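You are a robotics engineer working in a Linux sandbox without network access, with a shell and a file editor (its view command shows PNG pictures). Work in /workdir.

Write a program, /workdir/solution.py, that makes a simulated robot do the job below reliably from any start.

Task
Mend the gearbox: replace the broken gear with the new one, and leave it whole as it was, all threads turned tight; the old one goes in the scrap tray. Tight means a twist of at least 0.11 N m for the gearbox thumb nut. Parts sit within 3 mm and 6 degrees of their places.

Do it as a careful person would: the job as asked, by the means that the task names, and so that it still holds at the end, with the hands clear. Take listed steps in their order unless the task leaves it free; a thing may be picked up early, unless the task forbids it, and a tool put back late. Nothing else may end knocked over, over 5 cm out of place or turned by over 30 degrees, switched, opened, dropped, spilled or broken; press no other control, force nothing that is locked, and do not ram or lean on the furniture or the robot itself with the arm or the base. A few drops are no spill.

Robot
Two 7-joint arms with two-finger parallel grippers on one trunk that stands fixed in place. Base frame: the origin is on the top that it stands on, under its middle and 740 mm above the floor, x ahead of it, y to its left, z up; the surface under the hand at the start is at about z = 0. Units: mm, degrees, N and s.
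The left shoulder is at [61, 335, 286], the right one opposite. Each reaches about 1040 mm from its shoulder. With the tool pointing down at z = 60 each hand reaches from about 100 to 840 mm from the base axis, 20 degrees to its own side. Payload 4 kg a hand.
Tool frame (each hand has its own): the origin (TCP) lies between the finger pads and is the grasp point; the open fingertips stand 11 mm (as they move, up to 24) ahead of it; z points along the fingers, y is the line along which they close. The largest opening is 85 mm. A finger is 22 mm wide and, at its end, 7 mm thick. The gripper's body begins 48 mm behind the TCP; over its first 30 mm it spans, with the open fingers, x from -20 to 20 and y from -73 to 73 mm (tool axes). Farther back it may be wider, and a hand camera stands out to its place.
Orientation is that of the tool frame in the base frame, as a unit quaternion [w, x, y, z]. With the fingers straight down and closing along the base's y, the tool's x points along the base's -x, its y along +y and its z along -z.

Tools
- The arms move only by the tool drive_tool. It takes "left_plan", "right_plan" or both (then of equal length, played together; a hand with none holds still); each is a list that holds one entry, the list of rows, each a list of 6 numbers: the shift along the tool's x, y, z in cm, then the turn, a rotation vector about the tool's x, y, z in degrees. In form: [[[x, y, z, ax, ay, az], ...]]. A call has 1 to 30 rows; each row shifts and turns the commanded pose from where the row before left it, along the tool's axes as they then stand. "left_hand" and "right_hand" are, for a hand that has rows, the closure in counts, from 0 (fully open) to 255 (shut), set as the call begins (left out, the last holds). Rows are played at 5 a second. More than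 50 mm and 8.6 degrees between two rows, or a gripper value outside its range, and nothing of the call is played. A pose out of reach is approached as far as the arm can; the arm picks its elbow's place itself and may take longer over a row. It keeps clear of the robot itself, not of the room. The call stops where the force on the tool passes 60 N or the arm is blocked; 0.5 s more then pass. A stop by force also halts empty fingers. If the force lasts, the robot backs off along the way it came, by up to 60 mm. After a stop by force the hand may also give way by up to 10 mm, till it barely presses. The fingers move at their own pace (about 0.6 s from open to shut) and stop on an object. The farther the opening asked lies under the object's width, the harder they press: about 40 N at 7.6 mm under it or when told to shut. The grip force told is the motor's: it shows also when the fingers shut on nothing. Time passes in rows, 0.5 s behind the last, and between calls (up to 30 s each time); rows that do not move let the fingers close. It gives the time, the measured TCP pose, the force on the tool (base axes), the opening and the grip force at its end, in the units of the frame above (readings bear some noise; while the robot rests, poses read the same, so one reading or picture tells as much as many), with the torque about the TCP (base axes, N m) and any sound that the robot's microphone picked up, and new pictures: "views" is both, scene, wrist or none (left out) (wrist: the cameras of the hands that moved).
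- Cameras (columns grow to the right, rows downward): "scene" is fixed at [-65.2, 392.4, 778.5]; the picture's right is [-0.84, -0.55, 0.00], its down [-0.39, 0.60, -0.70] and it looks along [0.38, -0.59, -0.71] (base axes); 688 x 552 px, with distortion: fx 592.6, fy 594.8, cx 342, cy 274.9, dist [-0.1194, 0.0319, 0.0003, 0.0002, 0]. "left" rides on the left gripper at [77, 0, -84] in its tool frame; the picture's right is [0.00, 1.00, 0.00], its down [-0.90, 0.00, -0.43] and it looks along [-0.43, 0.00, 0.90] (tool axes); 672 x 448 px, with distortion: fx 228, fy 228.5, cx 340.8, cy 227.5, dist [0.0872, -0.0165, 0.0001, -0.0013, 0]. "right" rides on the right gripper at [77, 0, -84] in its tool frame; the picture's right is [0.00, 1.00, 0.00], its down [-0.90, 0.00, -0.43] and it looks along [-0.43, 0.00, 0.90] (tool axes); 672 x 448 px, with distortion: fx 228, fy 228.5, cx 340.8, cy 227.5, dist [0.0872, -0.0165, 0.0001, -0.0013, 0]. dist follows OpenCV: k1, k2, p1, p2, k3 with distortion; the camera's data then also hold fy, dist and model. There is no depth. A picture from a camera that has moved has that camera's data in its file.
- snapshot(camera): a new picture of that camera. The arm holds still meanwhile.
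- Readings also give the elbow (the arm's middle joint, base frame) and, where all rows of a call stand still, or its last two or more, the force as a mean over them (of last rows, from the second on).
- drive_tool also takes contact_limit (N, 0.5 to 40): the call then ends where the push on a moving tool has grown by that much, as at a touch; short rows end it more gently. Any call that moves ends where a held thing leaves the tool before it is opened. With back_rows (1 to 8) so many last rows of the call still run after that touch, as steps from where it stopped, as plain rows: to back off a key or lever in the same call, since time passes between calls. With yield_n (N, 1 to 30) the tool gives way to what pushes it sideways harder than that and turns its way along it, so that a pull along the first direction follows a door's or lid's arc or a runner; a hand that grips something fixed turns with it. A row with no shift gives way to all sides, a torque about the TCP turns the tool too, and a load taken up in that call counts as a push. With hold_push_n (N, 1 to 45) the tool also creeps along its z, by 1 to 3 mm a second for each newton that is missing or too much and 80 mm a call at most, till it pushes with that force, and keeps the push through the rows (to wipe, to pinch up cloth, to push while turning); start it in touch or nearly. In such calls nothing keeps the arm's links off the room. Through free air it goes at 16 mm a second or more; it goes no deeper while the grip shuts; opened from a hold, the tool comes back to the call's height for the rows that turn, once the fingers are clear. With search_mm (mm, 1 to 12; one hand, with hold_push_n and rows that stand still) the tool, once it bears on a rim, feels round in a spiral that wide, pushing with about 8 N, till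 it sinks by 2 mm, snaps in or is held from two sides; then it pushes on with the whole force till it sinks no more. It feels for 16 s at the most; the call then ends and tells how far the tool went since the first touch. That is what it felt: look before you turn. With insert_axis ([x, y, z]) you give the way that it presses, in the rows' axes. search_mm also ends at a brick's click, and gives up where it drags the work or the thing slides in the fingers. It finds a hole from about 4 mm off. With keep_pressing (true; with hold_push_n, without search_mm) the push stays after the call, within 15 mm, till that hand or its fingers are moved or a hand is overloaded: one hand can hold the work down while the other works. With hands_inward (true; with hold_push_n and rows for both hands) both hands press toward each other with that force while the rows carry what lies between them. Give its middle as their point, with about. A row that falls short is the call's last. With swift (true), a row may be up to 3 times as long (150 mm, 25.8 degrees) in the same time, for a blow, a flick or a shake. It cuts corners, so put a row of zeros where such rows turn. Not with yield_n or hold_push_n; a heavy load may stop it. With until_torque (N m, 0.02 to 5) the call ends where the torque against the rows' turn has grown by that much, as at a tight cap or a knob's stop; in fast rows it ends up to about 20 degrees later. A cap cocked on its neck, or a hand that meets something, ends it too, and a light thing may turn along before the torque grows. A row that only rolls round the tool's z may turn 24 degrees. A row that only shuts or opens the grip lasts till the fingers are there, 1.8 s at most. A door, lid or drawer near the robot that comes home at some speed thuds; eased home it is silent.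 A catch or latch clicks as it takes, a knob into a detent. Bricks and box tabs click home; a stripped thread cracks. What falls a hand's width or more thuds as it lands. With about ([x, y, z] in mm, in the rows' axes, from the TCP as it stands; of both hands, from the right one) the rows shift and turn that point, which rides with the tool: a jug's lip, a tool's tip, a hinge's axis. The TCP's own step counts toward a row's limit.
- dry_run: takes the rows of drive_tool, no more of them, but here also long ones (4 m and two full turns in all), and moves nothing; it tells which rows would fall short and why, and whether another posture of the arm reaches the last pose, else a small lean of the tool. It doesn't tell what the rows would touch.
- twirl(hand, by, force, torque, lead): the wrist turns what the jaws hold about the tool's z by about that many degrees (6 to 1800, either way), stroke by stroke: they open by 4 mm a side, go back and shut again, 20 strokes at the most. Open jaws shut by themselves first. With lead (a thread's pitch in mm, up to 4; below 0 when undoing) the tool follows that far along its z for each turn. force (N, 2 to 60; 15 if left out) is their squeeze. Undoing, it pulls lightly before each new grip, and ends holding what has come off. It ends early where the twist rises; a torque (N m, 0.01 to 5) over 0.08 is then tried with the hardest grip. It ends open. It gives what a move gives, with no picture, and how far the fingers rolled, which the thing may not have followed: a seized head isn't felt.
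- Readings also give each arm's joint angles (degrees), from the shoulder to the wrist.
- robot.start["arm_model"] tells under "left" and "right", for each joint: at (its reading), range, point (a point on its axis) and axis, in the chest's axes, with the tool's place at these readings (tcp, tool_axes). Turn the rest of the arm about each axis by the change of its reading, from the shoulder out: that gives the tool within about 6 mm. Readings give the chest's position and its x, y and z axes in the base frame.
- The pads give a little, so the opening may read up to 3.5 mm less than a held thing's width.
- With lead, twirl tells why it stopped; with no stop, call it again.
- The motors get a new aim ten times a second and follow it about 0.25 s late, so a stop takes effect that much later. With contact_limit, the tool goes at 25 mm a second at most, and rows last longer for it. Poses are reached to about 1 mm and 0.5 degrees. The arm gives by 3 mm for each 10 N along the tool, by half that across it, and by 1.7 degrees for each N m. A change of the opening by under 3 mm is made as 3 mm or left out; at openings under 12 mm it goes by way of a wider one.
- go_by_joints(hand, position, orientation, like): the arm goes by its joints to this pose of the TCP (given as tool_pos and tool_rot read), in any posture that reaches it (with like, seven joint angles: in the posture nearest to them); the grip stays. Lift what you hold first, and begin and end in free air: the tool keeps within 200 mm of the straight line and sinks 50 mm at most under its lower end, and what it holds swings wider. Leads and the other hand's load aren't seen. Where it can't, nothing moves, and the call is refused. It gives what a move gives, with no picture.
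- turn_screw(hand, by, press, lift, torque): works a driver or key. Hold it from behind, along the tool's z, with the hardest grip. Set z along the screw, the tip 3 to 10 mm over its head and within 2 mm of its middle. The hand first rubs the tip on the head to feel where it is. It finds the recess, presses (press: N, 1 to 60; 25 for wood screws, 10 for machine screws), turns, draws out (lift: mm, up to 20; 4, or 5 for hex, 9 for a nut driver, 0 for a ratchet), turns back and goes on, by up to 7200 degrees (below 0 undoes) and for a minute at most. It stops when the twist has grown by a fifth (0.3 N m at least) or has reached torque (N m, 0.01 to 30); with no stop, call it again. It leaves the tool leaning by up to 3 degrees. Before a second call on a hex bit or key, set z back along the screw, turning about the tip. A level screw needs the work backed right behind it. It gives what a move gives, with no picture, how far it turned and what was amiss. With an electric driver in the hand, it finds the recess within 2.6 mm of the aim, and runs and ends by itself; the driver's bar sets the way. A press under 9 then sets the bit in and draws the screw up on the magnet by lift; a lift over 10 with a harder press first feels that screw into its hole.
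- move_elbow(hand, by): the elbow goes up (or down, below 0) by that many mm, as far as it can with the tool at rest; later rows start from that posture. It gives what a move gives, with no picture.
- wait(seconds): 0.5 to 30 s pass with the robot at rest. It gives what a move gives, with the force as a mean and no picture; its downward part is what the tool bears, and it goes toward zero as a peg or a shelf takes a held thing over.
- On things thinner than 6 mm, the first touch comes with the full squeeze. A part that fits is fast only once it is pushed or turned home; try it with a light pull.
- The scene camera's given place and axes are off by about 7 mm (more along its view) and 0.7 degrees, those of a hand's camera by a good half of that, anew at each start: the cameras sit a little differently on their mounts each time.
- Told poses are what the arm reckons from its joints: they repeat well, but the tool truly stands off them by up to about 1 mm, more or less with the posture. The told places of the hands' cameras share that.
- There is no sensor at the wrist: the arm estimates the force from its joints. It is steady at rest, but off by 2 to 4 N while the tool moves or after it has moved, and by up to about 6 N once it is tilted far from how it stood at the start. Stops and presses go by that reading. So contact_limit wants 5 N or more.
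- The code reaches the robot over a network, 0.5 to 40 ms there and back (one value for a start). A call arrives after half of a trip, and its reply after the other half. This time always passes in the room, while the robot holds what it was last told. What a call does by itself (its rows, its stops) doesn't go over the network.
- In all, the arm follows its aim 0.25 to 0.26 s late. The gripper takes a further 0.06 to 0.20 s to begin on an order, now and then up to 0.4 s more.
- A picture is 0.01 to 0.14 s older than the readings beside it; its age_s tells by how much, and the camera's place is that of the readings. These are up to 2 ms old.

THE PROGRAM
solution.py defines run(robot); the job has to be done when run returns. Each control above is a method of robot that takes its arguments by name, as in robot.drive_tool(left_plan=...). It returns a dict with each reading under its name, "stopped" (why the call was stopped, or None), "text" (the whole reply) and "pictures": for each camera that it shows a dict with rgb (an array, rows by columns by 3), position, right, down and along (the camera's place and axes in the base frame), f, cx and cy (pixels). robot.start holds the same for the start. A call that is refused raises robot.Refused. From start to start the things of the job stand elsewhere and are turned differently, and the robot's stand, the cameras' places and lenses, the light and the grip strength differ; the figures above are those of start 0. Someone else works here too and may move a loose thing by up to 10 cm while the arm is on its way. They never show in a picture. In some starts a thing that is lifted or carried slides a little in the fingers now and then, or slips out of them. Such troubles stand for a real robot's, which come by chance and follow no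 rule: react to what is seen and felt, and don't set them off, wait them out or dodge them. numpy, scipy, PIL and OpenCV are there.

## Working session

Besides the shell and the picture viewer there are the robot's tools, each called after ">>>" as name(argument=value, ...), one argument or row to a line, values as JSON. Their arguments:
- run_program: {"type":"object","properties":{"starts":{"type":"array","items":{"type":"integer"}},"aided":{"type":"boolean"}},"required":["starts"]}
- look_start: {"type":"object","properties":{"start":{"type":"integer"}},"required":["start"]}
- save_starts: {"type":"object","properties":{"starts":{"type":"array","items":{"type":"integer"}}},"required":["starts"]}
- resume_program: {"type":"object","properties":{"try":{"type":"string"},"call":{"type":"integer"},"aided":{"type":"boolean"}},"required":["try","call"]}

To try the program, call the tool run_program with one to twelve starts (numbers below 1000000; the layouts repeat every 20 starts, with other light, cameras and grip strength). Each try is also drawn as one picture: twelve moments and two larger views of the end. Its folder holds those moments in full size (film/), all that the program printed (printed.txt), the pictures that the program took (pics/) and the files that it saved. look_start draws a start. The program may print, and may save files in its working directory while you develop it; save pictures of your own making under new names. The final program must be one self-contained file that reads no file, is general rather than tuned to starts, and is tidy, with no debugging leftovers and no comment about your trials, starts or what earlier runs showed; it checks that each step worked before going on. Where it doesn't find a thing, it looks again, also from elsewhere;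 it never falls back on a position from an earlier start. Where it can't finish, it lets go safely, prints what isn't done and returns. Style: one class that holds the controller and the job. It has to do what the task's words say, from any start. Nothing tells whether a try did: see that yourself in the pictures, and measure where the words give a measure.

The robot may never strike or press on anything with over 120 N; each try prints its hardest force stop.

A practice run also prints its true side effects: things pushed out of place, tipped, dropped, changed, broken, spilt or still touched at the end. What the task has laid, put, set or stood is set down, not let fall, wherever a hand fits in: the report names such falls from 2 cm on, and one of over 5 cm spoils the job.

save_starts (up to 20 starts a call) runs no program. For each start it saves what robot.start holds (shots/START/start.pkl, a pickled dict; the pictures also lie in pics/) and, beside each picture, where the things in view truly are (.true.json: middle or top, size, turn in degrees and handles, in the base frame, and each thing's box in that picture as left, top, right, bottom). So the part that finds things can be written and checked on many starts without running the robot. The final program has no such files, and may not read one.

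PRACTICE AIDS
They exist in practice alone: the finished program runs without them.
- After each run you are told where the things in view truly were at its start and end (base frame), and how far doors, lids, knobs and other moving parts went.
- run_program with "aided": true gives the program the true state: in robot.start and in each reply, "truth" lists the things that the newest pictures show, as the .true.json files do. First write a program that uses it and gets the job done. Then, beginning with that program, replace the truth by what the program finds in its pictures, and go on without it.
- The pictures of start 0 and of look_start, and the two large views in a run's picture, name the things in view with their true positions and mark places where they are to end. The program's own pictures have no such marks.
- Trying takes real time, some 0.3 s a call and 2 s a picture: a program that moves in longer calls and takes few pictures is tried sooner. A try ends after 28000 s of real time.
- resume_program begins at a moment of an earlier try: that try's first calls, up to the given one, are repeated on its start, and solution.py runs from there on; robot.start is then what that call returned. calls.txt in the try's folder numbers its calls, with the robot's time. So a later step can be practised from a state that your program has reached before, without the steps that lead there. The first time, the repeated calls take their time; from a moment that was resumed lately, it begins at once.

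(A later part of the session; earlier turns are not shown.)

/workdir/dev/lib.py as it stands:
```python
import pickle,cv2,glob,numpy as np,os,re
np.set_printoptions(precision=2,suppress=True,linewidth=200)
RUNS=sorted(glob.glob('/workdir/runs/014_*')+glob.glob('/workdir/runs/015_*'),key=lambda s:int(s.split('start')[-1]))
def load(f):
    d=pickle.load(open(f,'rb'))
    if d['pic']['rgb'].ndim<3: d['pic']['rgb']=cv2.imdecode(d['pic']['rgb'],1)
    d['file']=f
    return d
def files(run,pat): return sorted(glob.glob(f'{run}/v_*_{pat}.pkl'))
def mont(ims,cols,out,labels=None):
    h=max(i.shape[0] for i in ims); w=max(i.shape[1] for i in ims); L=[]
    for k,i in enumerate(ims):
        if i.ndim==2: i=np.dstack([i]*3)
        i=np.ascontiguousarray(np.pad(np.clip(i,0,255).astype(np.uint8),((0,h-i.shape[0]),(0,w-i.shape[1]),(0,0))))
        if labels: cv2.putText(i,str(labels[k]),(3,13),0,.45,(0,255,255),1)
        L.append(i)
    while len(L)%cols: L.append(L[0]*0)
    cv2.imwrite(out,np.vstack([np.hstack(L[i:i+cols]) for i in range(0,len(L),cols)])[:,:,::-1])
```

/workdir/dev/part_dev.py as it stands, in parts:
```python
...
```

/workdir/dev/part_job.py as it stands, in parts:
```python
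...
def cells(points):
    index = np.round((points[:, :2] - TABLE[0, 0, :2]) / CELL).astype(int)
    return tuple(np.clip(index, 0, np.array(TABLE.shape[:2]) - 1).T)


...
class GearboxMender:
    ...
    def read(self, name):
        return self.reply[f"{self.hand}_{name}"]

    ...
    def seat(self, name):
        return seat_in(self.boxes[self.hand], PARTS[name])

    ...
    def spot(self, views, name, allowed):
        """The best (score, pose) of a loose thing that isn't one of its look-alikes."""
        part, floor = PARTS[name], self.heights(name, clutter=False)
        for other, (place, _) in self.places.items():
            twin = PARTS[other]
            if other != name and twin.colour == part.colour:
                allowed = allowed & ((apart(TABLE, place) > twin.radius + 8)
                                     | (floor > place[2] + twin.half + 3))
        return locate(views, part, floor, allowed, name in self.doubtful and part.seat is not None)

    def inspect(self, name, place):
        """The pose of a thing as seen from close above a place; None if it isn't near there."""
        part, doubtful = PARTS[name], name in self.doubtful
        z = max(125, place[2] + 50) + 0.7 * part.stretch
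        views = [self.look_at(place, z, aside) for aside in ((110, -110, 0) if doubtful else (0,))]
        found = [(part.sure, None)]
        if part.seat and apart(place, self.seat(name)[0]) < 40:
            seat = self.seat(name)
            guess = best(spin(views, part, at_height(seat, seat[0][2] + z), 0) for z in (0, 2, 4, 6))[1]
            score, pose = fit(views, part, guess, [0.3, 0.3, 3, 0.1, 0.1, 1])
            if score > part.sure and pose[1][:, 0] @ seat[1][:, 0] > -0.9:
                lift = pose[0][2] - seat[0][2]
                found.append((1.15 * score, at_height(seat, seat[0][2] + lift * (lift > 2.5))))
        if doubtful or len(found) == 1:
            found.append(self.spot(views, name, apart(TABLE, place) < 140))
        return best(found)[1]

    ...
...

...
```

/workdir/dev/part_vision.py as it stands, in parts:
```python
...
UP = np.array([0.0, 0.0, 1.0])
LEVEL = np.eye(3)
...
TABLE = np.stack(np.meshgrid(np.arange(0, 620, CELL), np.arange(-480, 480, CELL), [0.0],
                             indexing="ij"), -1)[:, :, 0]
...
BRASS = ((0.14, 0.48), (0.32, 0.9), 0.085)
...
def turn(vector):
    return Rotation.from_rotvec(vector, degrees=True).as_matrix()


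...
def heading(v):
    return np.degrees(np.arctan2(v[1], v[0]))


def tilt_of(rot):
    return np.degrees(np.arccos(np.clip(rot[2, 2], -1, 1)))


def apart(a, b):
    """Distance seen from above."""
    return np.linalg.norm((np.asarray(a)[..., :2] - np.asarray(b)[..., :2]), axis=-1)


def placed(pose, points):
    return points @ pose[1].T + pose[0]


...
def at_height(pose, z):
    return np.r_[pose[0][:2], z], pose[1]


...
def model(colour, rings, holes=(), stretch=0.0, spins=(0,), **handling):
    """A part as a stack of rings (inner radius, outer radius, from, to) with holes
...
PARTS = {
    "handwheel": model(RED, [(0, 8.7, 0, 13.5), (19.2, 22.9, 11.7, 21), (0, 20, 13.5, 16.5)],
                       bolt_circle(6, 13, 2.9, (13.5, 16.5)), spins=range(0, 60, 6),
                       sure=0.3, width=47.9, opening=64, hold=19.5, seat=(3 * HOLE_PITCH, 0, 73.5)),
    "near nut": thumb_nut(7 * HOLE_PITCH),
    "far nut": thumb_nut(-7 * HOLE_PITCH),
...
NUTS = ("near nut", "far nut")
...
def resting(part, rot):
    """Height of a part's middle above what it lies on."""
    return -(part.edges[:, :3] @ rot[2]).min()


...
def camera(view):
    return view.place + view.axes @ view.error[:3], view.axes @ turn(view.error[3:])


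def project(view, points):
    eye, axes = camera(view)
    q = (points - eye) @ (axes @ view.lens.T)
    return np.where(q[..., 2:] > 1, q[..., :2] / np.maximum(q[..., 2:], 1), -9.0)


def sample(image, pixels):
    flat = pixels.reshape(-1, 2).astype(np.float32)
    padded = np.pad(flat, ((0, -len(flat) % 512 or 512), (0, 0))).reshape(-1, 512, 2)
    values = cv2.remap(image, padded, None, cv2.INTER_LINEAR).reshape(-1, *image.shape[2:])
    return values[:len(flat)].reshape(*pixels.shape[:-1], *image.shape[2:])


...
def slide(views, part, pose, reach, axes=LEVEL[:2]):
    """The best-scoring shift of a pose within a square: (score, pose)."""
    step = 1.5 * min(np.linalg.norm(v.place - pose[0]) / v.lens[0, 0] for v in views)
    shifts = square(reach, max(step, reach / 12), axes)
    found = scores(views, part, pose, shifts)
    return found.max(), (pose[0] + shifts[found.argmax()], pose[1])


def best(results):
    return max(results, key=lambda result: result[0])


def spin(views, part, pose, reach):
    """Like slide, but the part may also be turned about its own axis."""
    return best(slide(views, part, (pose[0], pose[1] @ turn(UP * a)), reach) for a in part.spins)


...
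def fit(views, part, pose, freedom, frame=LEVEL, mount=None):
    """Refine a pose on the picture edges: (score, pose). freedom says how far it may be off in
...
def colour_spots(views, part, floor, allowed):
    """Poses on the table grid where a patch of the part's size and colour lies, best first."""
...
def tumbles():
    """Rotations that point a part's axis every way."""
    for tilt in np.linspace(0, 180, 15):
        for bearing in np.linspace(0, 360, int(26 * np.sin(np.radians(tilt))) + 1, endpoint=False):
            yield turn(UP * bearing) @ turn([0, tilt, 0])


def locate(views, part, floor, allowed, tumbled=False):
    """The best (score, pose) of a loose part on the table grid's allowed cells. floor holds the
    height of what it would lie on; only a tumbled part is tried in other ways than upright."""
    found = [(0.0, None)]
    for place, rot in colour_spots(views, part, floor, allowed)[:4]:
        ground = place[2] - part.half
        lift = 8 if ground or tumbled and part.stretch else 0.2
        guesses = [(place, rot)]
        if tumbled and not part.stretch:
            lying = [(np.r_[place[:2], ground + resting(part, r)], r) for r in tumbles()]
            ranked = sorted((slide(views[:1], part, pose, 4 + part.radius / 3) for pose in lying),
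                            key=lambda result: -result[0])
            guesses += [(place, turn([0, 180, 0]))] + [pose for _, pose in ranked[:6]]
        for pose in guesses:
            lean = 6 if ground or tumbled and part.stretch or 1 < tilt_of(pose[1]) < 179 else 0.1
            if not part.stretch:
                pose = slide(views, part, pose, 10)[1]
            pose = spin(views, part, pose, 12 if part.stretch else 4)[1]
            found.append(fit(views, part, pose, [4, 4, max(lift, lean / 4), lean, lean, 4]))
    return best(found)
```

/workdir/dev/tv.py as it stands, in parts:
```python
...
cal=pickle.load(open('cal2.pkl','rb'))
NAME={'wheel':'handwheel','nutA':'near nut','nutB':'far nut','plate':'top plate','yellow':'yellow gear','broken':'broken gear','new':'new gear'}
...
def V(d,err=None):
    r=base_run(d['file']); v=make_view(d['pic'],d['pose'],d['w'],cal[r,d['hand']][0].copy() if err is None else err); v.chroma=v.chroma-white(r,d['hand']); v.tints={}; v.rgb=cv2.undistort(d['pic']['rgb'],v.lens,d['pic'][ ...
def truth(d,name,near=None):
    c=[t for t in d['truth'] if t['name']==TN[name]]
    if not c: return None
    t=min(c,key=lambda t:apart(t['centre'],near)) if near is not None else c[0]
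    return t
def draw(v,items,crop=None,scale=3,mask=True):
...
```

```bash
    def load(self):
        """Points of the held part (tool frame)."""
        return placed(self.hold, PARTS[self.held].edges[:, :3]) if self.held else np.zeros((0, 3))

    def mark_released(self):
        self.places[self.held] = compose(self.measured(), self.hold)
        self.held = None

    def release(self, opening):
        if self.held:
            self.mark_released()
        self.drive([STILL], opening)

    def note_obstacle(self, points):
        """Remember that the lowest of some points (tool frame) may have met something."""
        points = placed(self.measured(), points)
        points = points[points[:, 2] < points[:, 2].min() + 8]
        np.maximum.at(self.clutter, cells(points), points[:, 2])

    def grasps(self, name):
        """Tool poses from which a part can be taken as it lies, and its width between the pads.
        One that has tumbled is taken across its rim, so that leaning the tool turns it back up."""
        part, (place, rot) = PARTS[name], self.places[name]
        tilt, toward = tilt_of(rot), heading(rot[:, 2])
        if tilt < 55 or part.stretch:
            frame = turn(unit(np.cross(UP, rot[:, 2])) * tilt * (tilt > 4))
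            yaws = heading(rot[:, 0]) + np.array([180, 0]) if part.stretch else self.yaws(place)
            rots = [frame @ pointing(yaw) for yaw in yaws]
            depth, width = part.hold, part.width
        else:
            ring = part.rings[part.rings[:, 1].argmax()]
            place = place + rot[:, 2] * ring[2:].mean()
            ways = self.yaws(place) if tilt > 170 else [toward]
            rots = [pointing(way + 180, LEAN[0]) for way in ways] + [pointing(way, LEAN[1]) for way in ways]
            depth, width = fingertip(2 * part.radius) - 11, 2 * part.radius
        floor = self.places[name][0][2] - resting(part, rot)
        fingers = np.vstack(hand_blocks(width))
        tools = [(place - depth * r[:, 2] + aside * r[:, 0], r) for aside in (0, 5, -5) for r in rots]
        return [(p + UP * max(0, floor + 1.5 - placed((p, r), fingers)[:, 2].min()), r)
                for p, r in tools], width

    def close_on(self, name, width):
        """Shut the fingers on a part, which that centres between them."""
        self.drive([STILL], SHUT)
        part = PARTS[name]
        if abs(self.read("grip_width") - width) > 1 + 0.06 * width:
            self.doubtful.add(name)
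            self.release(min(OPEN, width + 18))
            raise RuntimeError("the fingers did not close on it as they should")
        offset, rot = relative(self.measured(), self.places.pop(name))
        if part.stretch:
            rot = pointing(0 if rot[0, 0] < 0 else 180).T
        self.held, self.hold = name, (offset * [1, 0, 1], rot)

    def pick_up(self, name):
        part, pose = PARTS[name], self.places[name]
        tools, width = self.grasps(name)
        opening = min(OPEN, width + part.opening - part.width)
        tool = self.roomiest(tools, opening, name)
        near = compose(tool, (-30 * UP, LEVEL))
        self.travel(near, opening)
        blocked = self.touch(near, 5, 10) > 2
        if not blocked:
            view = self.look()
            score, seen = fit([view], part, slide([view], part, pose, 4)[1], [2, 2, 0.1, 0.1, 0.1, 1])
            if score < 0.7 * part.sure or apart(seen[0], pose[0]) > 4:
                raise RuntimeError("it is no longer where it was")
            shift = (seen[0] - pose[0]) / 2
            self.places[name] = pose[0] + shift, pose[1]
            blocked = self.touch((tool[0] + shift, tool[1]), 4, 10) > 3
        if blocked:
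            self.note_obstacle(hand_points(opening))
            self.doubtful.add(name)
            raise RuntimeError("something is in the fingers' way")
        self.settle()
        self.close_on(name, width)

    def take_off(self, name):
        """Take a part off its shaft or stud."""
        part, place = PARTS[name], self.places[name][0]
        yaw = yaw_of(self.seat(name)[1] @ pointing(0)) + 180 * (self.hand == "right")
        tool = place + UP * part.hold, pointing(self.bearing(place) + 60 if name in NUTS else yaw)
        self.travel(tool, part.opening)
        if self.touch(tool, 5, 10) > 3:
            self.doubtful.add(name)
            raise RuntimeError("something is in the fingers' way")
        self.settle()
        if name in NUTS:
            self.unscrew()
            self.places[name] = compose(self.measured(), (UP * part.hold, pointing(0)))
        self.close_on(name, part.width)
        self.move(at_height(self.aim, self.aim[0][2] + 16), step=2)

    def fetch(self, name, *next_places):
        self.find(name, *next_places)
        if self.seated(name, 9):
            self.take_off(name)
        else:
            self.pick_up(name)

    def check_hold(self):
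        """Look whether the held part has slid in the fingers, and if so note where it is now."""
        part, view = PARTS[self.held], self.look()
        place, rot = compose(view.tool, self.hold)
        spun = rot if part.stretch else spin([view], part, (place, rot), 3)[1][1]
        guess = slide([view], part, (place, spun), 8, view.tool[1].T[[0, 2]])[1]
        score, seen = fit([view], part, guess, [3, 1, 3, 1, 3, 3], view.tool[1])
        if score < 0.7 * part.sure:
            return False
        ray, shift = unit(place - camera(view)[0]), seen[0] - place
        across = abs(shift @ unit(np.cross(ray, view.tool[1][:, 1])))
        tipped = tilt_of(rot.T @ seen[1]) > 4
        if across > 1.2 or abs(shift @ ray) > 4 or tipped:
            self.hold = relative(view.tool, (seen[0], seen[1] if tipped else rot))
            self.hold[0][1] = 0
        return True

    def held_lean(self):
        """The tool's lean at which the held part is upright."""
        axis = self.hold[1][:, 2]
        return np.degrees(np.arctan2(axis[0], -axis[2]))

    def carrying(self, place, yaw):
        """The tool pose that has the held part's middle at a place, as upright as can be."""
        rot = pointing(yaw, np.clip(self.held_lean(), *LEAN))
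        return place - rot @ self.hold[0], rot

    def carrying_yaws(self, place):
        """The yaws at which the held part may be put somewhere: a long one lies along the gearbox."""
        if PARTS[self.held].stretch:
            return [yaw_of(self.boxes[self.hand][1] @ self.hold[1].T)]
        return self.yaws(place)

    def set_down(self, place):
        """Set the held part down by touch; place is a point on what it is to stand on."""
        width = self.read("grip_width")
        opening = min(OPEN, width + 18)
        points = np.vstack([self.load(), *hand_blocks(width)])
        tools = [self.carrying(place, yaw) for yaw in self.carrying_yaws(place)]
        tool = self.roomiest([at_height(t, place[2] - (points @ t[1][2]).min()) for t in tools], opening)
        self.travel(tool)
        early = self.touch(at_height(tool, tool[0][2] - 12)) - 12
        if not -11 < early < 9:
            self.note_obstacle(self.load())
            self.check_hold()
            raise RuntimeError("it did not touch down where it should")
        if abs(self.held_lean()) > 12:
            self.doubtful.add(self.held)
        self.release(opening)

    def free_spot(self, name, taken):
        """A place with room round a part, near the hand and in both hands' reach."""
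        room = ndimage.distance_transform_edt(~taken) * CELL - PARTS[name].radius
        along = self.boxes[self.hand][1][:2, 0] / CELL
        room = np.min([ndimage.shift(room, along * d, order=0)
                       for d in np.linspace(-1, 1, 7) * PARTS[name].stretch * 1.1], 0)
        merit = np.minimum(room, 45) - 0.06 * apart(TABLE, self.seat(name)[0])
        merit -= 1000 * ~(self.reaches("left", TABLE) & self.reaches("right", TABLE))
        return TABLE[np.unravel_index(merit.argmax(), merit.shape)]

    def park(self):
        """Set the held part down on the table, keeping room for the top plate while that is on."""
        taken = (self.heights() > 0) | (apart(TABLE, [0, 0]) < 110)
        if self.held != "top plate" and self.seated("top plate", 9):
            plate = self.free_spot("top plate", taken), self.boxes[self.hand][1]
            taken |= footprint(placed(plate, PARTS["top plate"].edges[:, :3])) > 0
        self.set_down(self.free_spot(self.held, taken))

    # ------------------------------------------------------------ nuts and handwheel

    def stroke(self, way, advance):
        """Rows that let the fingers act, then turn by three quarters (way 1 tightens) and advance."""
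        return [STILL] * 3 + [[0, 0, way * 0.01 * (i < advance * 10), 0, 0, way * 23] for i in range(12)]

    def held_by_thread(self):
        """Pull lightly on the gripped nut. If it stays where it is, ease off again."""
        z = self.measured()[0][2]
        self.drive([[0, 0, -0.4, 0, 0, 0], STILL])
        if self.measured()[0][2] > z + 2.3:
            return False
        self.drive([[0, 0, 0.4, 0, 0, 0]])
        return True

    def unscrew(self):
        """Undo the nut between the open fingers; it ends up in them."""
        for _ in range(16):
            self.drive(self.stroke(-1, 0.8), SHUT)
            if not self.held_by_thread():
                return
            self.drive(self.stroke(1, 0), 32)
        self.release(32)
        raise RuntimeError("it does not come off its stud")

    def twist(self):
        """Turn the nut on till the hardest grip slips, and tell the torque that this took."""
        means = []
        for opening in (32, SHUT):
            self.drive([STILL] * 3, opening)
            torques = []
            for _ in range(12):
                self.drive([[0, 0, 0, 0, 0, 3]])
                torques.append(self.read("wrist_torque")[2])
            means.append(np.mean(torques[3:]))
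        self.drive([STILL] * 3 + [[0, 0, 0, 0, 0, -18]] * 4, 32)
        return means[1] - means[0]

    def screw_on(self, name):
        """Run down and tighten the held nut, which rests on its stud."""
        home = self.seat(name)[0] + UP * (PARTS[name].hold + 0.3)
        self.drive([[0, 0, 0.1, 0, 0, 0]] + self.stroke(1, 0.8), 17)
        if not self.held_by_thread():
            self.drive([STILL], SHUT)
            self.doubtful.add(name)
            raise RuntimeError("the thread did not take")
        self.mark_released()
        self.places[name] = self.seat(name)
        self.drive(self.stroke(-1, 0), 32)
        self.move((home + UP * 3.5, pointing(yaw_of(self.aim[1]))))
        self.settle()
        for strokes in range(2, 15):
            self.drive(self.stroke(1, np.clip(self.aim[0][2] - home[2], 0, 0.8)), 17)
            self.drive(self.stroke(-1, 0), 32)
            if strokes >= 8 and self.twist() > TIGHT:
                return
        raise RuntimeError("it does not get tight")

    def press_home(self, name):
        """Push the handwheel onto its shaft with the shut fingers till it snaps in."""
        tool = self.seat(name)[0] + UP * (6 + fingertip(SHUT)), self.aim[1]
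        self.travel(tool, SHUT)
        self.touch(at_height(tool, tool[0][2] - 6))
        for force in (25, 45):
            self.drive([STILL] * 10, hold_push_n=force)
        self.drive([[0, 0, -3.5, 0, 0, 0]])
        self.aim = at_height(self.aim, self.measured()[0][2])
        if "snap" not in self.heard:
            raise RuntimeError("it did not snap in")

    # ------------------------------------------------------------ the job

    def strip(self, name):
        self.fetch(name)
        self.park()
        self.find(name)

    def scrap(self, name):
        tray = self.find("scrap tray")
        self.fetch(name, tray[0])
        if abs(self.held_lean()) > 12:
            raise RuntimeError("it has to be stood up first")
        self.set_down(at_height(tray, 4)[0])
        tray = self.find("scrap tray")
        if radial(PARTS["scrap tray"], relative(tray, self.find(name))[0]) > 25:
            raise RuntimeError("it is not in the tray")

    def mount(self, name):
        self.fetch(name, self.seat(name)[0])
        part, place = PARTS[name], self.seat(name)[0]
        yaw = self.bearing(place) - 24 if name in NUTS else self.carrying_yaws(place)[0]
        self.demand_straight_hold()
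        self.travel(self.carrying(place, yaw))
        if not self.check_hold():
            self.doubtful.add(name)
            raise RuntimeError("it does not hang in the fingers as it should")
        self.demand_straight_hold()
        tool = self.carrying(place, yaw)
        self.move(at_height(tool, self.aim[0][2]))
        self.settle()
        self.heard = ""
        self.insert(tool, 7.5 if name in NUTS else 4)
        if name in NUTS:
            self.screw_on(name)
        self.release(part.opening)
        if name == "handwheel":
            self.press_home(name)
        self.find(name)
        if not self.seated(name, 4.5):
            raise RuntimeError("it does not sit in its place")

    def demand_straight_hold(self):
        """A nut has to hang on the axis that the wrist turns about; other parts nearly upright."""
        lean, aside = abs(self.held_lean()), abs(self.hold[0][0])
        if lean > 12 or self.held in NUTS and (lean > 4 or aside > 2.5):
            raise RuntimeError("it has to be set down and taken anew")

    def insert(self, tool, slack):
        """Lower the held part onto its shaft or stud, feeling for the way where it catches."""
        below = at_height(tool, tool[0][2] - 4)
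        if self.touch(below) < slack + 4:
            return
        self.drive([STILL] * 3, hold_push_n=8, search_mm=5)
        if self.touch(at_height(self.aim, below[0][2])) < slack + 4:
            return
        if "gear" in self.held:
            self.drive([[0, 0, 0, 0, 0, a] for a in [2] * 3 + [-2] * 6 + [2] * 3], hold_push_n=5)
            self.aim = at_height(self.aim, self.measured()[0][2])
            if self.touch(at_height(self.aim, below[0][2])) < slack + 4:
                return
        self.doubtful.add(self.held)
        raise RuntimeError("it does not go down into its place")

    def persist(self, step, name):
        """Try a step till it works; what a failed try leaves in the hand is set down first."""
        self.hands = ["right", "left"]
        for _ in range(10):
            try:
                if self.held:
                    self.park()
                return step(name)
            except self.troubles as trouble:
                print(f"{name}: {trouble}")
        raise RuntimeError(f"too many tries with the {name}")

    def withdraw(self):
        """Set down whatever is still held, right here if need be, and take the hand away."""
        try:
            if self.held:
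                self.park()
        except self.troubles:
            if self.held:
                self.touch(at_height(self.aim, 0))
        self.release(min(OPEN, self.read("grip_width") + 18))
        self.retire()

    def mend(self):
        covers = ["handwheel", *NUTS, "top plate", "yellow gear"]
        steps = ([(self.strip, name) for name in covers] + [(self.scrap, "broken gear")]
                 + [(self.mount, name) for name in ["new gear", *reversed(covers)]])
        try:
            self.survey()
            while steps:
                self.persist(*steps[0])
                steps.pop(0)
            print("The gearbox is mended and the broken gear is in the scrap tray.")
        except (LookupError, *self.troubles) as trouble:
            print(f"Stopped, as {trouble}. Not done:",
                  ", ".join(f"{step.__name__} {name}" for step, name in steps))
        try:
            self.withdraw()
        except self.troubles as trouble:
            print(f"The hand is not clear, as {trouble}.")


def run(robot):
    GearboxMender(robot).mend()
E
cat > part_dev.py <<'E'


# ================================================================ development only
import pickle, time, traceback, os
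np.set_printoptions(precision=1, suppress=True, linewidth=220)
_LOG = open("log.txt", "w", buffering=1)
_TN = {'handwheel':'red handwheel','near nut':'gearbox thumb nut','far nut':'gearbox thumb nut','top plate':'green top plate','yellow gear':'yellow gear','broken gear':'broken gear','new gear':'new gear','scrap tray':'scrap tray'}
_print = print
def log(*a): _print(*a, file=_LOG)
def print(*a): _print('[%.0f]' % _M.reply.get('time', 0), *a); log('PRINT', *a)
def _fp(p): return None if p is None else '%s h%.1f t%.0f' % (p[0], heading(p[1][:, 0]), tilt_of(p[1]))
class _Proxy:
    def __init__(s, r): s.r = r; s.start = r.start; s.Refused = r.Refused; s.n = 0; s.k = 0; s.truth = []
    def __getattr__(s, name):
        def call(**k):
            s.n += 1
            try: res = getattr(s.r, name)(**k)
            except Exception as e: log('#%d' % s.n, name, 'REFUSED', e); raise
            m = _M; h = m.hand
            if name == 'snapshot':
                s.k += 1; s.truth = [t for t in res.get('truth') or [] if 'centre' in t]
                pic = dict(res['pictures'][h]); pic['rgb'] = cv2.imencode('.png', pic['rgb'])[1]
                pickle.dump({'pic': pic, 'truth': s.truth, 'pose': m.measured(), 'hand': h, 'w': m.read('grip_width'), 'err': m.mount_errors[h].copy(), 'white': m.whites.get(h), 'places': dict(m.places), 'box': m.boxes.get(h), 'held': m.held, 'hold': m.hold}, open('v_%03d.pkl' % s.k, 'wb'))
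                log('#%d' % s.n, 'snap', s.k)
            elif name == 'dry_run':
                if 'every row' not in res['text']: log('#%d' % s.n, 'dry', res['text'][:200])
            else:
                R = Rotation.from_quat(np.roll(res[h + '_tool_rot'], -1)).as_matrix()
                rows = k.get(h + '_plan', [[]])[0]
                if len(rows) == 1 and rows[0][5] == 3: return res
                log('#%d %.1f' % (s.n, res['time']), traceback.extract_stack()[-3].name[:6], h[0], len(rows), np.array(res[h + '_tool_pos']), 'y%.1f t%.0f' % ((yaw_of(R) + 180) % 360 - 180, 180 - tilt_of(R)), 'F', np.array(res[h + '_ft_force']), 'w', res[h + '_grip_width'], {a: b for a, b in k.items() if 'plan' not in a and name == 'drive_tool'} or '', (res['stopped'] or '')[:90].replace('stopped in ', '').replace('the force on the tool changed by as much as was asked', 'CONTACT'), *[l for l in res['text'].split('\n') if l.startswith('heard') or 'short' in l])
            return res
        return call
def _truth(name, near):
    c = [t for t in _M.robot.truth if t['name'] == _TN[name]]
    if not c: return ''
    t = min(c, key=lambda t: apart(t['centre'], near)); return 'TRUE %s y%s t%s' % (t['centre'], t['yaw'], t['tilt'])
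def _wrap(name, show):
    f = getattr(GearboxMender, name)
    def g(s, *a, **k):
        t0 = time.process_time(); r = f(s, *a, **k); log('   >', name, show(s, a, r), 'cpu %.1f' % (time.process_time() - t0)); return r
    g.__name__ = name; setattr(GearboxMender, name, g)
_wrap('inspect', lambda s, a, r: '%s %s %s' % (a[0], _fp(r), _truth(a[0], r[0] if r else a[1])))
_wrap('spot', lambda s, a, r: '%s %.2f %s' % (a[1], r[0], _fp(r[1])))
_wrap('check_hold', lambda s, a, r: '%s %s %s lean %.1f at %s %s' % (s.held, r, s.hold[0], s.held_lean(), compose(s.measured(), s.hold)[0], _truth(s.held, s.aim[0])))
_wrap('twist', lambda s, a, r: '%.3f' % r)
_wrap('free_spot', lambda s, a, r: '%s %s' % (a[0], r))
_wrap('measure_gearbox', lambda s, a, r: '%s %s %s' % (_fp(s.boxes[s.hand]), s.mount_errors[s.hand], _truth('top plate', [0, 0])))
_fit = fit
def fit(views, part, pose, *a, **k):
    r = _fit(views, part, pose, *a, **k); who = traceback.extract_stack()[-2].name
    if who != 'locate': log('     fit', who, '%.2f' % r[0], _fp(r[1]))
    return r
_persist = GearboxMender.persist
def _p(s, step, name):
    log('=====', step.__name__, name, 'call', s.robot.n)
    pickle.dump({k: v for k, v in s.__dict__.items() if k not in ('robot', 'troubles', 'reply')}, open('state_%s_%s.pkl' % (step.__name__, name.replace(' ', '_')), 'wb'))
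    return _persist(s, step, name)
GearboxMender.persist = _p
def run(robot):
    global _M
    _M = GearboxMender(_Proxy(robot))
    try: _dev(_M)
    except Exception: print(traceback.format_exc())
def _dev(m): m.mend()
E
cat > mk.sh <<'E'
#!/bin/bash
# mk.sh [extra]: development build;  mk.sh final: the program alone
cd /workdir/dev
if [ "$1" = final ]; then cat part_vision.py part_job.py > ../solution.py
else cat part_vision.py part_job.py part_dev.py $1 > ../solution.py; fi
cat part_vision.py part_job.py > full.py
python3 -c "import full"
E
./mk.sh; wc -l full.py; python3 -m pyflakes full.py 2>&1 | head
```

```text
1214 full.py
python3.13: No module named pyflakes
```

```bash
cd /workdir/dev; wc -l part_vision.py part_job.py; cat > t12.py <<'E'
from tv import *
from collections import defaultdict
import time,sys
F=np.zeros(TABLE.shape[:2]); st=defaultdict(list)
for r in RUNS[3:]:
    G=cal[r,'right'][1]; off=(abs(TABLE[...,0]-G[0])>49)|(abs(TABLE[...,1]-G[1])>114)
    for f in sorted(glob.glob(r+'/v_*')):
        m=re.search(r'_(hover|near|seated)_(\w+)\.',f)
        if not m: continue
        d=load(f); n=NAME[m[2]]; part=PARTS[n]; t=truth(d,n,d['pose'][0])
        if not t or apart(t['centre'],d['pose'][0])>30 or t['tilt']>3: continue
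        v=V(d); c=np.array(t['centre']); t0=time.time()
        if m[1]=='hover':
            ok=off&(apart(TABLE,c)<140)
            s,p=locate([v],part,F,ok)
            for o in d['truth']:
                if o['name'] in('gearbox thumb nut','new gear') and part.colour==BRASS: ok&=apart(TABLE,o['centre'])>o['size'][0]/2+8
            s2=locate([v],part,F,ok&(apart(TABLE,c)>part.radius+12+part.stretch))[0]
            if part.stretch: print('plate',(p[0]-c).round(1),round(heading(p[1][:,0]),1),t['yaw'],round(s,2))
        elif m[1]=='near':
            pose=(c+[1,1,0],turn(UP*(t['yaw']+180)))
            if not part.stretch: pose=(pose[0],spin([v],part,pose,3)[1][1])
            s,p=fit([v],part,slide([v],part,pose,4)[1],[2,2,.1,.1,.1,1]); s2=0
        else:
            _,g,yaw=cal[r,d['hand']]; box=(g*[1,1,0],turn(UP*yaw)); seat=(placed(box,np.array(part.seat)),box[1])
            guess=best(spin([v],part,at_height(seat,seat[0][2]+z),0) for z in(0,2,4,6))[1]
            s,p=fit([v],part,guess,[.3,.3,3,.1,.1,1]); s2=0; c=seat[0]
        if p is None: print('NONE',f); continue
        st[m[1],m[2].rstrip('AB')].append([s,s2,*(p[0]-c),time.time()-t0])
for k,L in sorted(st.items()):
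    L=np.array(L); print(k,len(L),'score min %.2f med %.2f decoy %.2f'%(L[:,0].min(),np.median(L[:,0]),L[:,1].max()),'err mean',L[:,2:5].mean(0),'max',abs(L[:,2:5]).max(0),'%.1fs'%L[:,5].mean())
E
python3 t12.py
```

```text
  446 part_vision.py
  768 part_job.py
 1214 total
plate [ 0.5 -0.  -0.1] 89.7 -90.0 0.58
plate [ 0.3  0.8 -0.2] 89.9 -90.0 0.6
plate [ 2.   0.3 -0.1] 89.9 -90.0 0.59
plate [ 0.6 -0.8 -0.2] 89.8 -90.0 0.57
plate [ 0.8  0.5 -0.4] 89.8 -90.0 0.58
plate [ 1.4 -0.2 -0.1] 89.7 -90.0 0.61
plate [ 0.3 -0.7 -0.2] 90.0 -90.0 0.57
plate [-0.6 -0.1 -0.1] 89.9 -90.0 0.6
plate [-0.5  0.3 -0.1] 89.8 -90.0 0.56
plate [ 1.4 -1.4 -0.2] 90.2 -90.0 0.6
plate [-0.1  0.4 -0.2] 89.8 -90.0 0.59
('hover', 'new') 12 score min 0.47 med 0.52 decoy 0.19 err mean [ 0.27 -0.   -0.03] max [1.3  1.77 0.09] 0.2s
('hover', 'nut') 23 score min 0.55 med 0.67 decoy 0.21 err mean [ 0.31 -0.2  -0.08] max [1.25 1.91 1.98] 0.1s
('hover', 'plate') 11 score min 0.56 med 0.59 decoy 0.44 err mean [ 0.56 -0.09 -0.17] max [2.   1.44 0.42] 1.5s
('hover', 'wheel') 11 score min 0.67 med 0.70 decoy 0.02 err mean [ 0.53 -0.43 -0.52] max [1.9  1.18 0.54] 0.1s
('hover', 'yellow') 11 score min 0.50 med 0.53 decoy 0.01 err mean [ 0.4  -0.04 -0.05] max [1.25 1.36 0.1 ] 0.2s
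('near', 'new') 11 score min 0.42 med 0.53 decoy 0.00 err mean [0.12 0.2  0.  ] max [1.16 1.3  0.03] 0.0s
('near', 'nut') 23 score min 0.57 med 0.71 decoy 0.00 err mean [ 0.26 -0.08  0.01] max [1.42 1.35 0.01] 0.0s
('near', 'plate') 11 score min 0.64 med 0.69 decoy 0.00 err mean [ 0.52 -0.06 -0.06] max [1.66 1.56 0.31] 0.0s
('near', 'wheel') 11 score min 0.71 med 0.74 decoy 0.00 err mean [ 0.47 -0.07 -0.03] max [2.2  0.84 0.04] 0.1s
('near', 'yellow') 11 score min 0.44 med 0.49 decoy 0.00 err mean [ 0.4   0.15 -0.02] max [1.33 0.85 0.03] 0.0s
('seated', 'broken') 11 score min 0.32 med 0.36 decoy 0.00 err mean [ 0.05  0.09 -0.75] max [0.23 0.25 1.84] 0.1s
('seated', 'new') 11 score min 0.35 med 0.39 decoy 0.00 err mean [ 0.06 -0.    1.64] max [0.46 0.42 2.49] 0.1s
('seated', 'nut') 45 score min 0.47 med 0.61 decoy 0.00 err mean [0.03 0.12 0.61] max [0.21 0.19 2.26] 0.0s
('seated', 'plate') 22 score min 0.48 med 0.51 decoy 0.00 err mean [-0.04  0.08  0.23] max [0.47 1.   0.79] 0.1s
('seated', 'wheel') 34 score min 0.68 med 0.72 decoy 0.00 err mean [-0.04 -0.02  0.3 ] max [0.71 0.35 2.6 ] 0.1s
('seated', 'yellow') 22 score min 0.41 med 0.45 decoy 0.00 err mean [0.16 0.31 1.16] max [0.54 0.57 1.93] 0.1s
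```

```bash
cd /workdir/dev; cat > t13.py <<'E'
from tv import *
import time
F=np.zeros(TABLE.shape[:2]); R='/workdir/runs/'
def fs(r,*ns): return [glob.glob(R+r+'/v_%03d_*'%n)[0] for n in ns]
cases=[('near nut',(319,154),fs('017_start9',1)),('near nut',(319,154),fs('017_start9',1,2)+fs('015_start9',22)),('near nut',(319,154),fs('015_start9',22)),
('yellow gear',(246,-337),fs('018_start4',59,60,61)),('yellow gear',(246,-337),fs('018_start4',61)),('near nut',(296,111),fs('018_start4',80,81,82)),('near nut',(296,111),fs('018_start4',82)),
('yellow gear',(382,-257),fs('019_start4',4,5)),('near nut',(343,131),fs('015_start7',81,82,83)),('near nut',(312,132),fs('015_start5',76,77)),('yellow gear',(175,-13),fs('015_start5',60,61))]
ims=[];labels=[]
for n,c,f in cases:
    ds=[load(x) for x in f]; vs=[V(d) for d in ds]; part=PARTS[n]; t0=time.time()
    ok=apart(TABLE,c)<50
    s,p=locate(vs,part,F,ok,True); t1=time.time()-t0; s0,p0=locate(vs,part,F,ok)
    t=[truth(d,n,c) for d in ds]; t=[x for x in t if x and apart(x['centre'],c)<30]
    print(n,len(vs),'%.2f'%s,p[0],'tilt %.0f toward %.0f'%(tilt_of(p[1]),heading(p[1][:,2])),'| upright %.2f'%s0,'|',t and (t[0]['centre'],t[0]['tilt']),'%.1fs'%t1)
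    ims.append(draw(vs[-1],[(part,p)],130,3)); labels.append('%s %.2f'%(n,s))
mont(ims,6,'a.png',labels)
E
python3 t13.py
```

```text
near nut 1 0.58 [319.76 155.05   6.92] tilt 13 toward 104 | upright 0.58 | [] 0.7s
near nut 3 0.56 [319.7  154.94   5.26] tilt 5 toward 60 | upright 0.55 | [] 0.9s
near nut 1 0.55 [319.51 154.75   5.99] tilt 0 toward 110 | upright 0.55 | [] 0.6s
yellow gear 3 0.55 [ 246.59 -336.31   19.01] tilt 179 toward 85 | upright 0.47 | ([246.0, -337.0, 18.0], 180) 3.3s
yellow gear 1 0.69 [ 247.15 -336.26   17.76] tilt 180 toward 105 | upright 0.56 | ([246.0, -337.0, 18.0], 180) 4.3s
near nut 3 0.35 [296.1  111.26  11.18] tilt 90 toward 95 | upright 0.25 | ([296.0, 111.0, 11.0], 90) 0.9s
near nut 1 0.32 [296.28 111.26  11.09] tilt 90 toward 94 | upright 0.24 | ([296.0, 111.0, 11.0], 90) 0.7s
yellow gear 2 0.66 [ 382.11 -255.96   18.24] tilt 40 toward 95 | upright 0.29 | ([381.0, -257.0, 18.0], 39) 4.3s
near nut 3 0.71 [344.59 130.56   7.84] tilt 8 toward 161 | upright 0.67 | ([343.0, 131.0, 8.0], 0) 0.9s
near nut 2 0.71 [312.89 131.51   6.03] tilt 0 toward 91 | upright 0.71 | ([312.0, 132.0, 6.0], 0) 0.8s
yellow gear 2 0.57 [176.34 -12.66  17.54] tilt 1 toward -117 | upright 0.55 | ([175.0, -13.0, 18.0], 0) 4.3s
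```

View /workdir/dev/a.png

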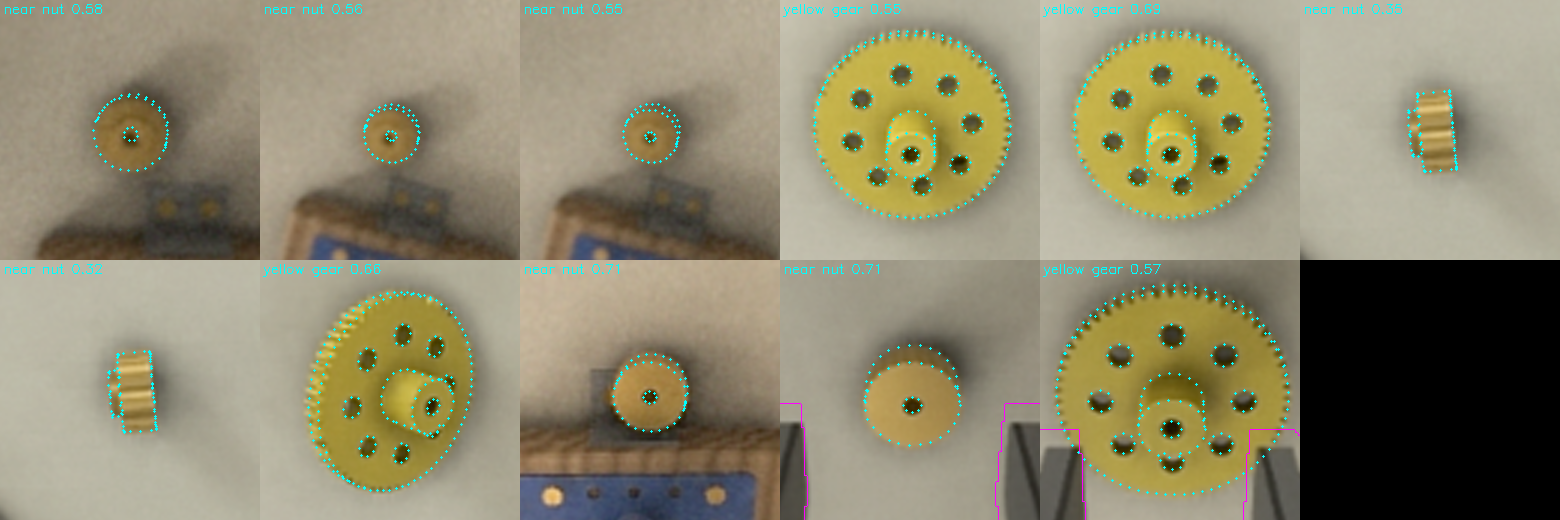

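```bash
cd /workdir/dev; cat > t14.py <<'E'
from tv import *
R='/workdir/runs/'
def fs(r,*ns): return [glob.glob(R+r+'/v_%03d_*'%n)[0] for n in ns]
ims=[]
for f,c in [(x,None) for x in fs('017_start9',1,2,3,5)+fs('015_start5',76,77,78,81)]:
    d=load(f); v=V(d); p=d['pose'][0].copy(); p[2]=6 if 'over' not in f else p[2]-20
    u=project(v,p).astype(int); im=v.rgb[u[1]-30:u[1]+30,u[0]-30:u[0]+30].astype(float)
    ims.append(cv2.resize(np.clip(im/np.percentile(im,99)*255,0,255).astype(np.uint8),None,fx=5,fy=5,interpolation=cv2.INTER_CUBIC))
mont(ims,4,'a.png')
E
python3 t14.py; grep -n "touch\|pull\|screw" ../runs/017_start9/printed.txt | cut -c1-150 | head
```

```text
15:    TRUTH 6 touch nutA [338.0, 89.0, 66.0] 140.0 tilt 180 in tool [-1.   0.  19.3]
16: 192.9 screw    r [338.   88.5  84.1] yaw 116.4 e [ 0.6 -0.4  0.6] [ 0.1 -0.1 -0.1] F [1.0, -2.6, 3.2] Tz 0.11 w 22.4 22.7 j [ 63 -78] 
17: 193.8 pull     r [337.6  88.4  87. ] yaw 116.7 e [ 0.2 -0.5 -0.5] [-0.1 -0.2  0.2] F [0.8, -1.4, 0.8] Tz -0.04 w 22.4 22.6 j [ 64 -78] 
19: 194.6 unpull   r [337.7  88.6  84.2] yaw 116.7 e [ 0.3 -0.3  0.7] [-0.1 -0.1  0.2] F [0.2, -1.1, 2.0] Tz 0.03 w 22.4 22.1 j [ 63 -77] 
21: 205.7 screw    r [338.  88.  84.] yaw 115.7 e [ 0.6 -0.9  1.3] [ 0.1 -0.1 -0.8] F [4.3, -3.4, 1.8] Tz -0.01 w 22.4 23.4 j [ 60 -80] 
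22: 206.7 pull     r [337.7  87.7  86.5] yaw 116.0 e [ 0.3 -1.2 -0.2] [-0.  -0.3 -0.5] F [3.7, -2.3, -1.4] Tz 0.03 w 22.4 23.8 j [ 60 -80] 
24: 207.4 unpull   r [338.   88.   84.2] yaw 116.0 e [ 0.6 -0.9  1.5] [ 0.1 -0.1 -0.5] F [2.5, -2.7, 2.8] Tz -0.04 w 22.4 23.7 j [ 60 -80] 
26: 217.9 screw    r [338.1  88.2  84.1] yaw 115.7 e [ 0.7 -0.7  2.2] [-0.1 -0.1 -0.8] F [1.9, -4.5, 3.3] Tz 0.01 w 22.4 23.2 j [ 60 -80] 
27: 218.8 pull     r [337.8  88.3  85.6] yaw 116.2 e [ 0.4 -0.6 -0.3] [-0.1 -0.1 -0.3] F [2.2, -2.7, -2.7] Tz 0.0 w 22.4 23.2 j [ 60 -80] 
29: 219.6 unpull   r [337.9  88.3  84.1] yaw 116.2 e [ 0.5 -0.6  2.2] [-0.1 -0.1 -0.3] F [2.3, -4.8, 2.7] Tz 0.05 w 22.4 23.6 j [ 60 -80] 
```

View /workdir/dev/a.png

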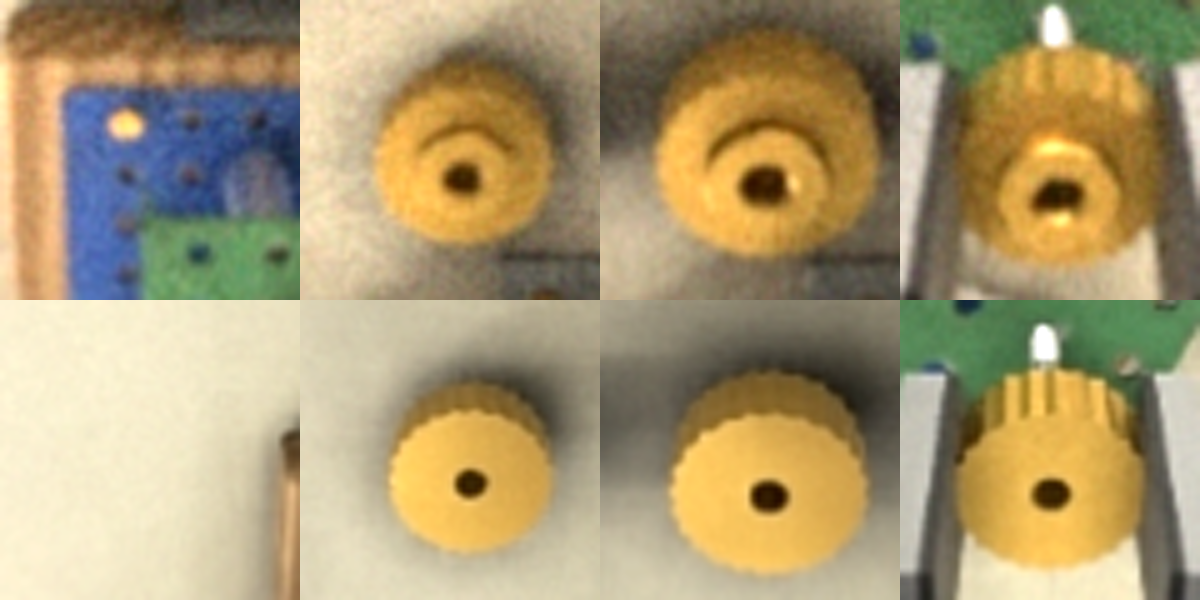

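```bash
cd /workdir/dev; cat > t15.py <<'E'
from tv import *
F=np.zeros(TABLE.shape[:2]); R='/workdir/runs/'
def fs(r,*ns): return [glob.glob(R+r+'/v_%03d_*'%n)[0] for n in ns]
NUT=PARTS['near nut']
def test(f,c):
    v=V(load(f)); s,p=locate([v],NUT,F,apart(TABLE,c)<30)
    out=[]
    for r,h,z in((6.5,2.5,4.5),(6.3,2,4),(6.5,3,3.5)):
        C=model(BRASS,[(0,r,0,h)]); out.append(slide([v],C,(p[0]+UP*z,LEVEL),1)[0])
    return out
print(np.array([test(f,(319,154)) for f in fs('017_start9',1,2,3)+fs('015_start9',22)]))
for k in('hover','near'):
    L=[]
    for r in RUNS[3:]:
        for f in files(r,k+'_nut?'):
            d=load(f); t=truth(d,'near nut',d['pose'][0])
            if t and t['tilt']<3 and apart(t['centre'],d['pose'][0])<20: L.append(test(f,t['centre']))
    L=np.array(L); print(k,len(L),L.mean(0),L.max(0))
E
python3 t15.py
```

```text
[[0.36 0.09 0.35]
 [0.37 0.09 0.35]
 [0.46 0.11 0.4 ]
 [0.42 0.1  0.41]]
hover 23 [0.17 0.04 0.19] [0.26 0.06 0.29]
near 23 [0.16 0.04 0.19] [0.22 0.06 0.27]
```

```bash
cd /workdir/dev; cat > t15.py <<'E'
from tv import *
F=np.zeros(TABLE.shape[:2]); R='/workdir/runs/'
def fs(r,*ns): return [glob.glob(R+r+'/v_%03d_*'%n)[0] for n in ns]
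NUT=PARTS['near nut']
def collar(view,place):
    bearing=np.radians(heading(camera(view)[0]-place)+np.linspace(-60,60,15))
    arc=np.c_[np.cos(bearing),np.sin(bearing),0*bearing]
    radii=np.arange(4.5,9.6,.5)[:,None,None]
    profile=sample(view.tone,project(view,place+UP*6+radii*arc)).mean((1,2))
    return profile-profile[0]
def test(f,c):
    v=V(load(f)); s,p=locate([v],NUT,F,apart(TABLE,c)<30); return collar(v,p[0])
print(np.array([test(f,(319,154)) for f in fs('017_start9',1,2,3)+fs('015_start9',22)]))
for k in('hover','near'):
    L=[]
    for r in RUNS[3:]:
        for f in files(r,k+'_nut?'):
            d=load(f); t=truth(d,'near nut',d['pose'][0])
            if t and t['tilt']<3 and apart(t['centre'],d['pose'][0])<20: L.append(test(f,t['centre']))
    L=np.array(L); print(k,len(L)); print(L.mean(0)); print(L.min(0)); print(L.max(0))
E
python3 t15.py
```

```text
[[ 0.   -0.04 -0.1  -0.14 -0.17 -0.16 -0.13 -0.11 -0.09 -0.08 -0.08]
 [ 0.   -0.11 -0.24 -0.32 -0.28 -0.19 -0.12 -0.09 -0.07 -0.06 -0.05]
 [ 0.   -0.24 -0.42 -0.39 -0.24 -0.12 -0.06 -0.02  0.01  0.03  0.04]
 [ 0.   -0.02 -0.04 -0.06 -0.08 -0.08 -0.08 -0.08 -0.07 -0.07 -0.07]]
hover 23
[ 0.   -0.   -0.01 -0.01 -0.02 -0.02 -0.02 -0.02 -0.02 -0.02 -0.03]
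[ 0.   -0.01 -0.02 -0.03 -0.03 -0.04 -0.04 -0.05 -0.05 -0.05 -0.06]
[ 0.    0.   -0.    0.    0.01  0.01  0.02  0.02  0.02  0.03  0.03]
near 23
[ 0.   -0.   -0.01 -0.01 -0.01 -0.02 -0.02 -0.03 -0.03 -0.03 -0.03]
[ 0.   -0.01 -0.01 -0.02 -0.03 -0.04 -0.05 -0.05 -0.06 -0.06 -0.07]
[0.   0.   0.01 0.01 0.03 0.04 0.06 0.07 0.08 0.09 0.09]
```

```bash
cd /workdir/dev; python3 - <<'E'
s=open('part_vision.py').read()
i=s.index('def locate(')
s=s[:i]+'''def locate(views, part, floor, allowed, tumbled=False):
    """The best (score, pose) of a loose part on the table grid's allowed cells. floor holds the
    height of what it would lie on; only a tumbled part is tried in other ways than upright."""
    found = [(0.0, None)]
    for place, rot in colour_spots(views, part, floor, allowed)[:4]:
        ground = place[2] - part.half
        guesses = [((place, rot), 0.1)]
        if tumbled:
            ways = [rot @ r for r in tips()] if part.stretch else tumbles()
            lying = [(np.r_[place[:2], ground + resting(part, r)], r) for r in ways]
            ranked = sorted((slide(views[:1], part, pose, 4 + part.radius / 3) for pose in lying),
                            key=lambda result: -result[0])
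            guesses += [(pose, 6) for _, pose in ranked[:6]]
            if not part.stretch:
                guesses.append(((place, turn([0, 180, 0])), 0.1))
        for pose, lean in guesses:
            if not part.stretch:
                pose = slide(views, part, pose, 10)[1]
            pose = spin(views, part, pose, 12 if part.stretch else 4)[1]
            score, pose = fit(views, part, pose, [4, 4, 8 if ground else 0.2 + lean / 4, lean, lean, 4])
            found.append((score * (1 - lean / 60), pose))
    return best(found)


def shows_collar(view, place):
    """Whether a nut that lies flat is upside down: its collar draws an arc on a smooth face."""
    a = np.radians(heading(camera(view)[0] - place) + np.linspace(-60, 60, 15))
    arcs = np.linspace(4.5, 8.5, 9)[:, None, None] * np.c_[np.cos(a), np.sin(a), 0 * a]
    profile = sample(view.tone, project(view, place + UP * 6 + arcs)).mean((1, 2))
    return abs(profile - np.linspace(profile[0], profile[-1], 9)).max() > 0.045
'''
s=s.replace('''def locate(''','''def tips():
    """Rotations of a long part that rests on something with one end or one side."""
    return [turn([side, end, 0]) for side in (-30, -15, 0, 15, 30) for end in range(-24, 25, 6)]


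def locate(''',1)
open('part_vision.py','w').write(s)
s=open('part_job.py').read()
s=s.replace('''        return locate(views, part, floor, allowed, name in self.doubtful and part.seat is not None)
''','''        tumbled = name in self.doubtful and part.seat is not None
        score, pose = locate(views, part, floor, allowed, tumbled)
        if score and tumbled and name in NUTS and abs(pose[1][2, 2]) > 0.9:
            collar_up = np.mean([shows_collar(view, pose[0]) for view in views]) > 0.5
            pose = pose[0], pose[1] @ turn([0, 180 * (collar_up == (pose[1][2, 2] > 0)), 0])
        return score, pose
''')
s=s.replace("z = max(125, place[2] + 50) + 0.7 * part.stretch","z = max(80 if doubtful else 125, place[2] + 50) + 0.7 * part.stretch")
s=s.replace("lift * (lift > 2.5)","lift * (lift > 3.5)")
open('part_job.py','w').write(s)
E
python3 t13.py; ./mk.sh
```

```text
near nut 1 0.58 [319.85 155.11   5.98] tilt 0 toward 87 | upright 0.58 | [] 0.7s
near nut 3 0.55 [319.88 155.45   5.95] tilt 0 toward 115 | upright 0.55 | [] 1.0s
near nut 1 0.54 [319.54 154.85   5.99] tilt 0 toward 111 | upright 0.54 | [] 0.6s
yellow gear 3 0.55 [ 246.65 -336.4    18.35] tilt 180 toward 74 | upright 0.47 | ([246.0, -337.0, 18.0], 180) 3.0s
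yellow gear 1 0.69 [ 247.09 -336.26   17.95] tilt 180 toward -148 | upright 0.56 | ([246.0, -337.0, 18.0], 180) 4.0s
near nut 3 0.31 [296.11 111.27  11.16] tilt 90 toward 95 | upright 0.25 | ([296.0, 111.0, 11.0], 90) 0.9s
near nut 1 0.30 [296.3  111.24  11.11] tilt 90 toward 94 | upright 0.24 | ([296.0, 111.0, 11.0], 90) 0.7s
yellow gear 2 0.60 [ 382.1  -255.97   18.22] tilt 40 toward 95 | upright 0.29 | ([381.0, -257.0, 18.0], 39) 4.4s
near nut 3 0.67 [344.56 130.58   6.14] tilt 0 toward 144 | upright 0.67 | ([343.0, 131.0, 8.0], 0) 1.0s
near nut 2 0.71 [312.89 131.51   6.03] tilt 0 toward 90 | upright 0.71 | ([312.0, 132.0, 6.0], 0) 0.8s
yellow gear 2 0.55 [176.3  -12.59  17.87] tilt 0 toward -125 | upright 0.55 | ([175.0, -13.0, 18.0], 0) 4.2s
```

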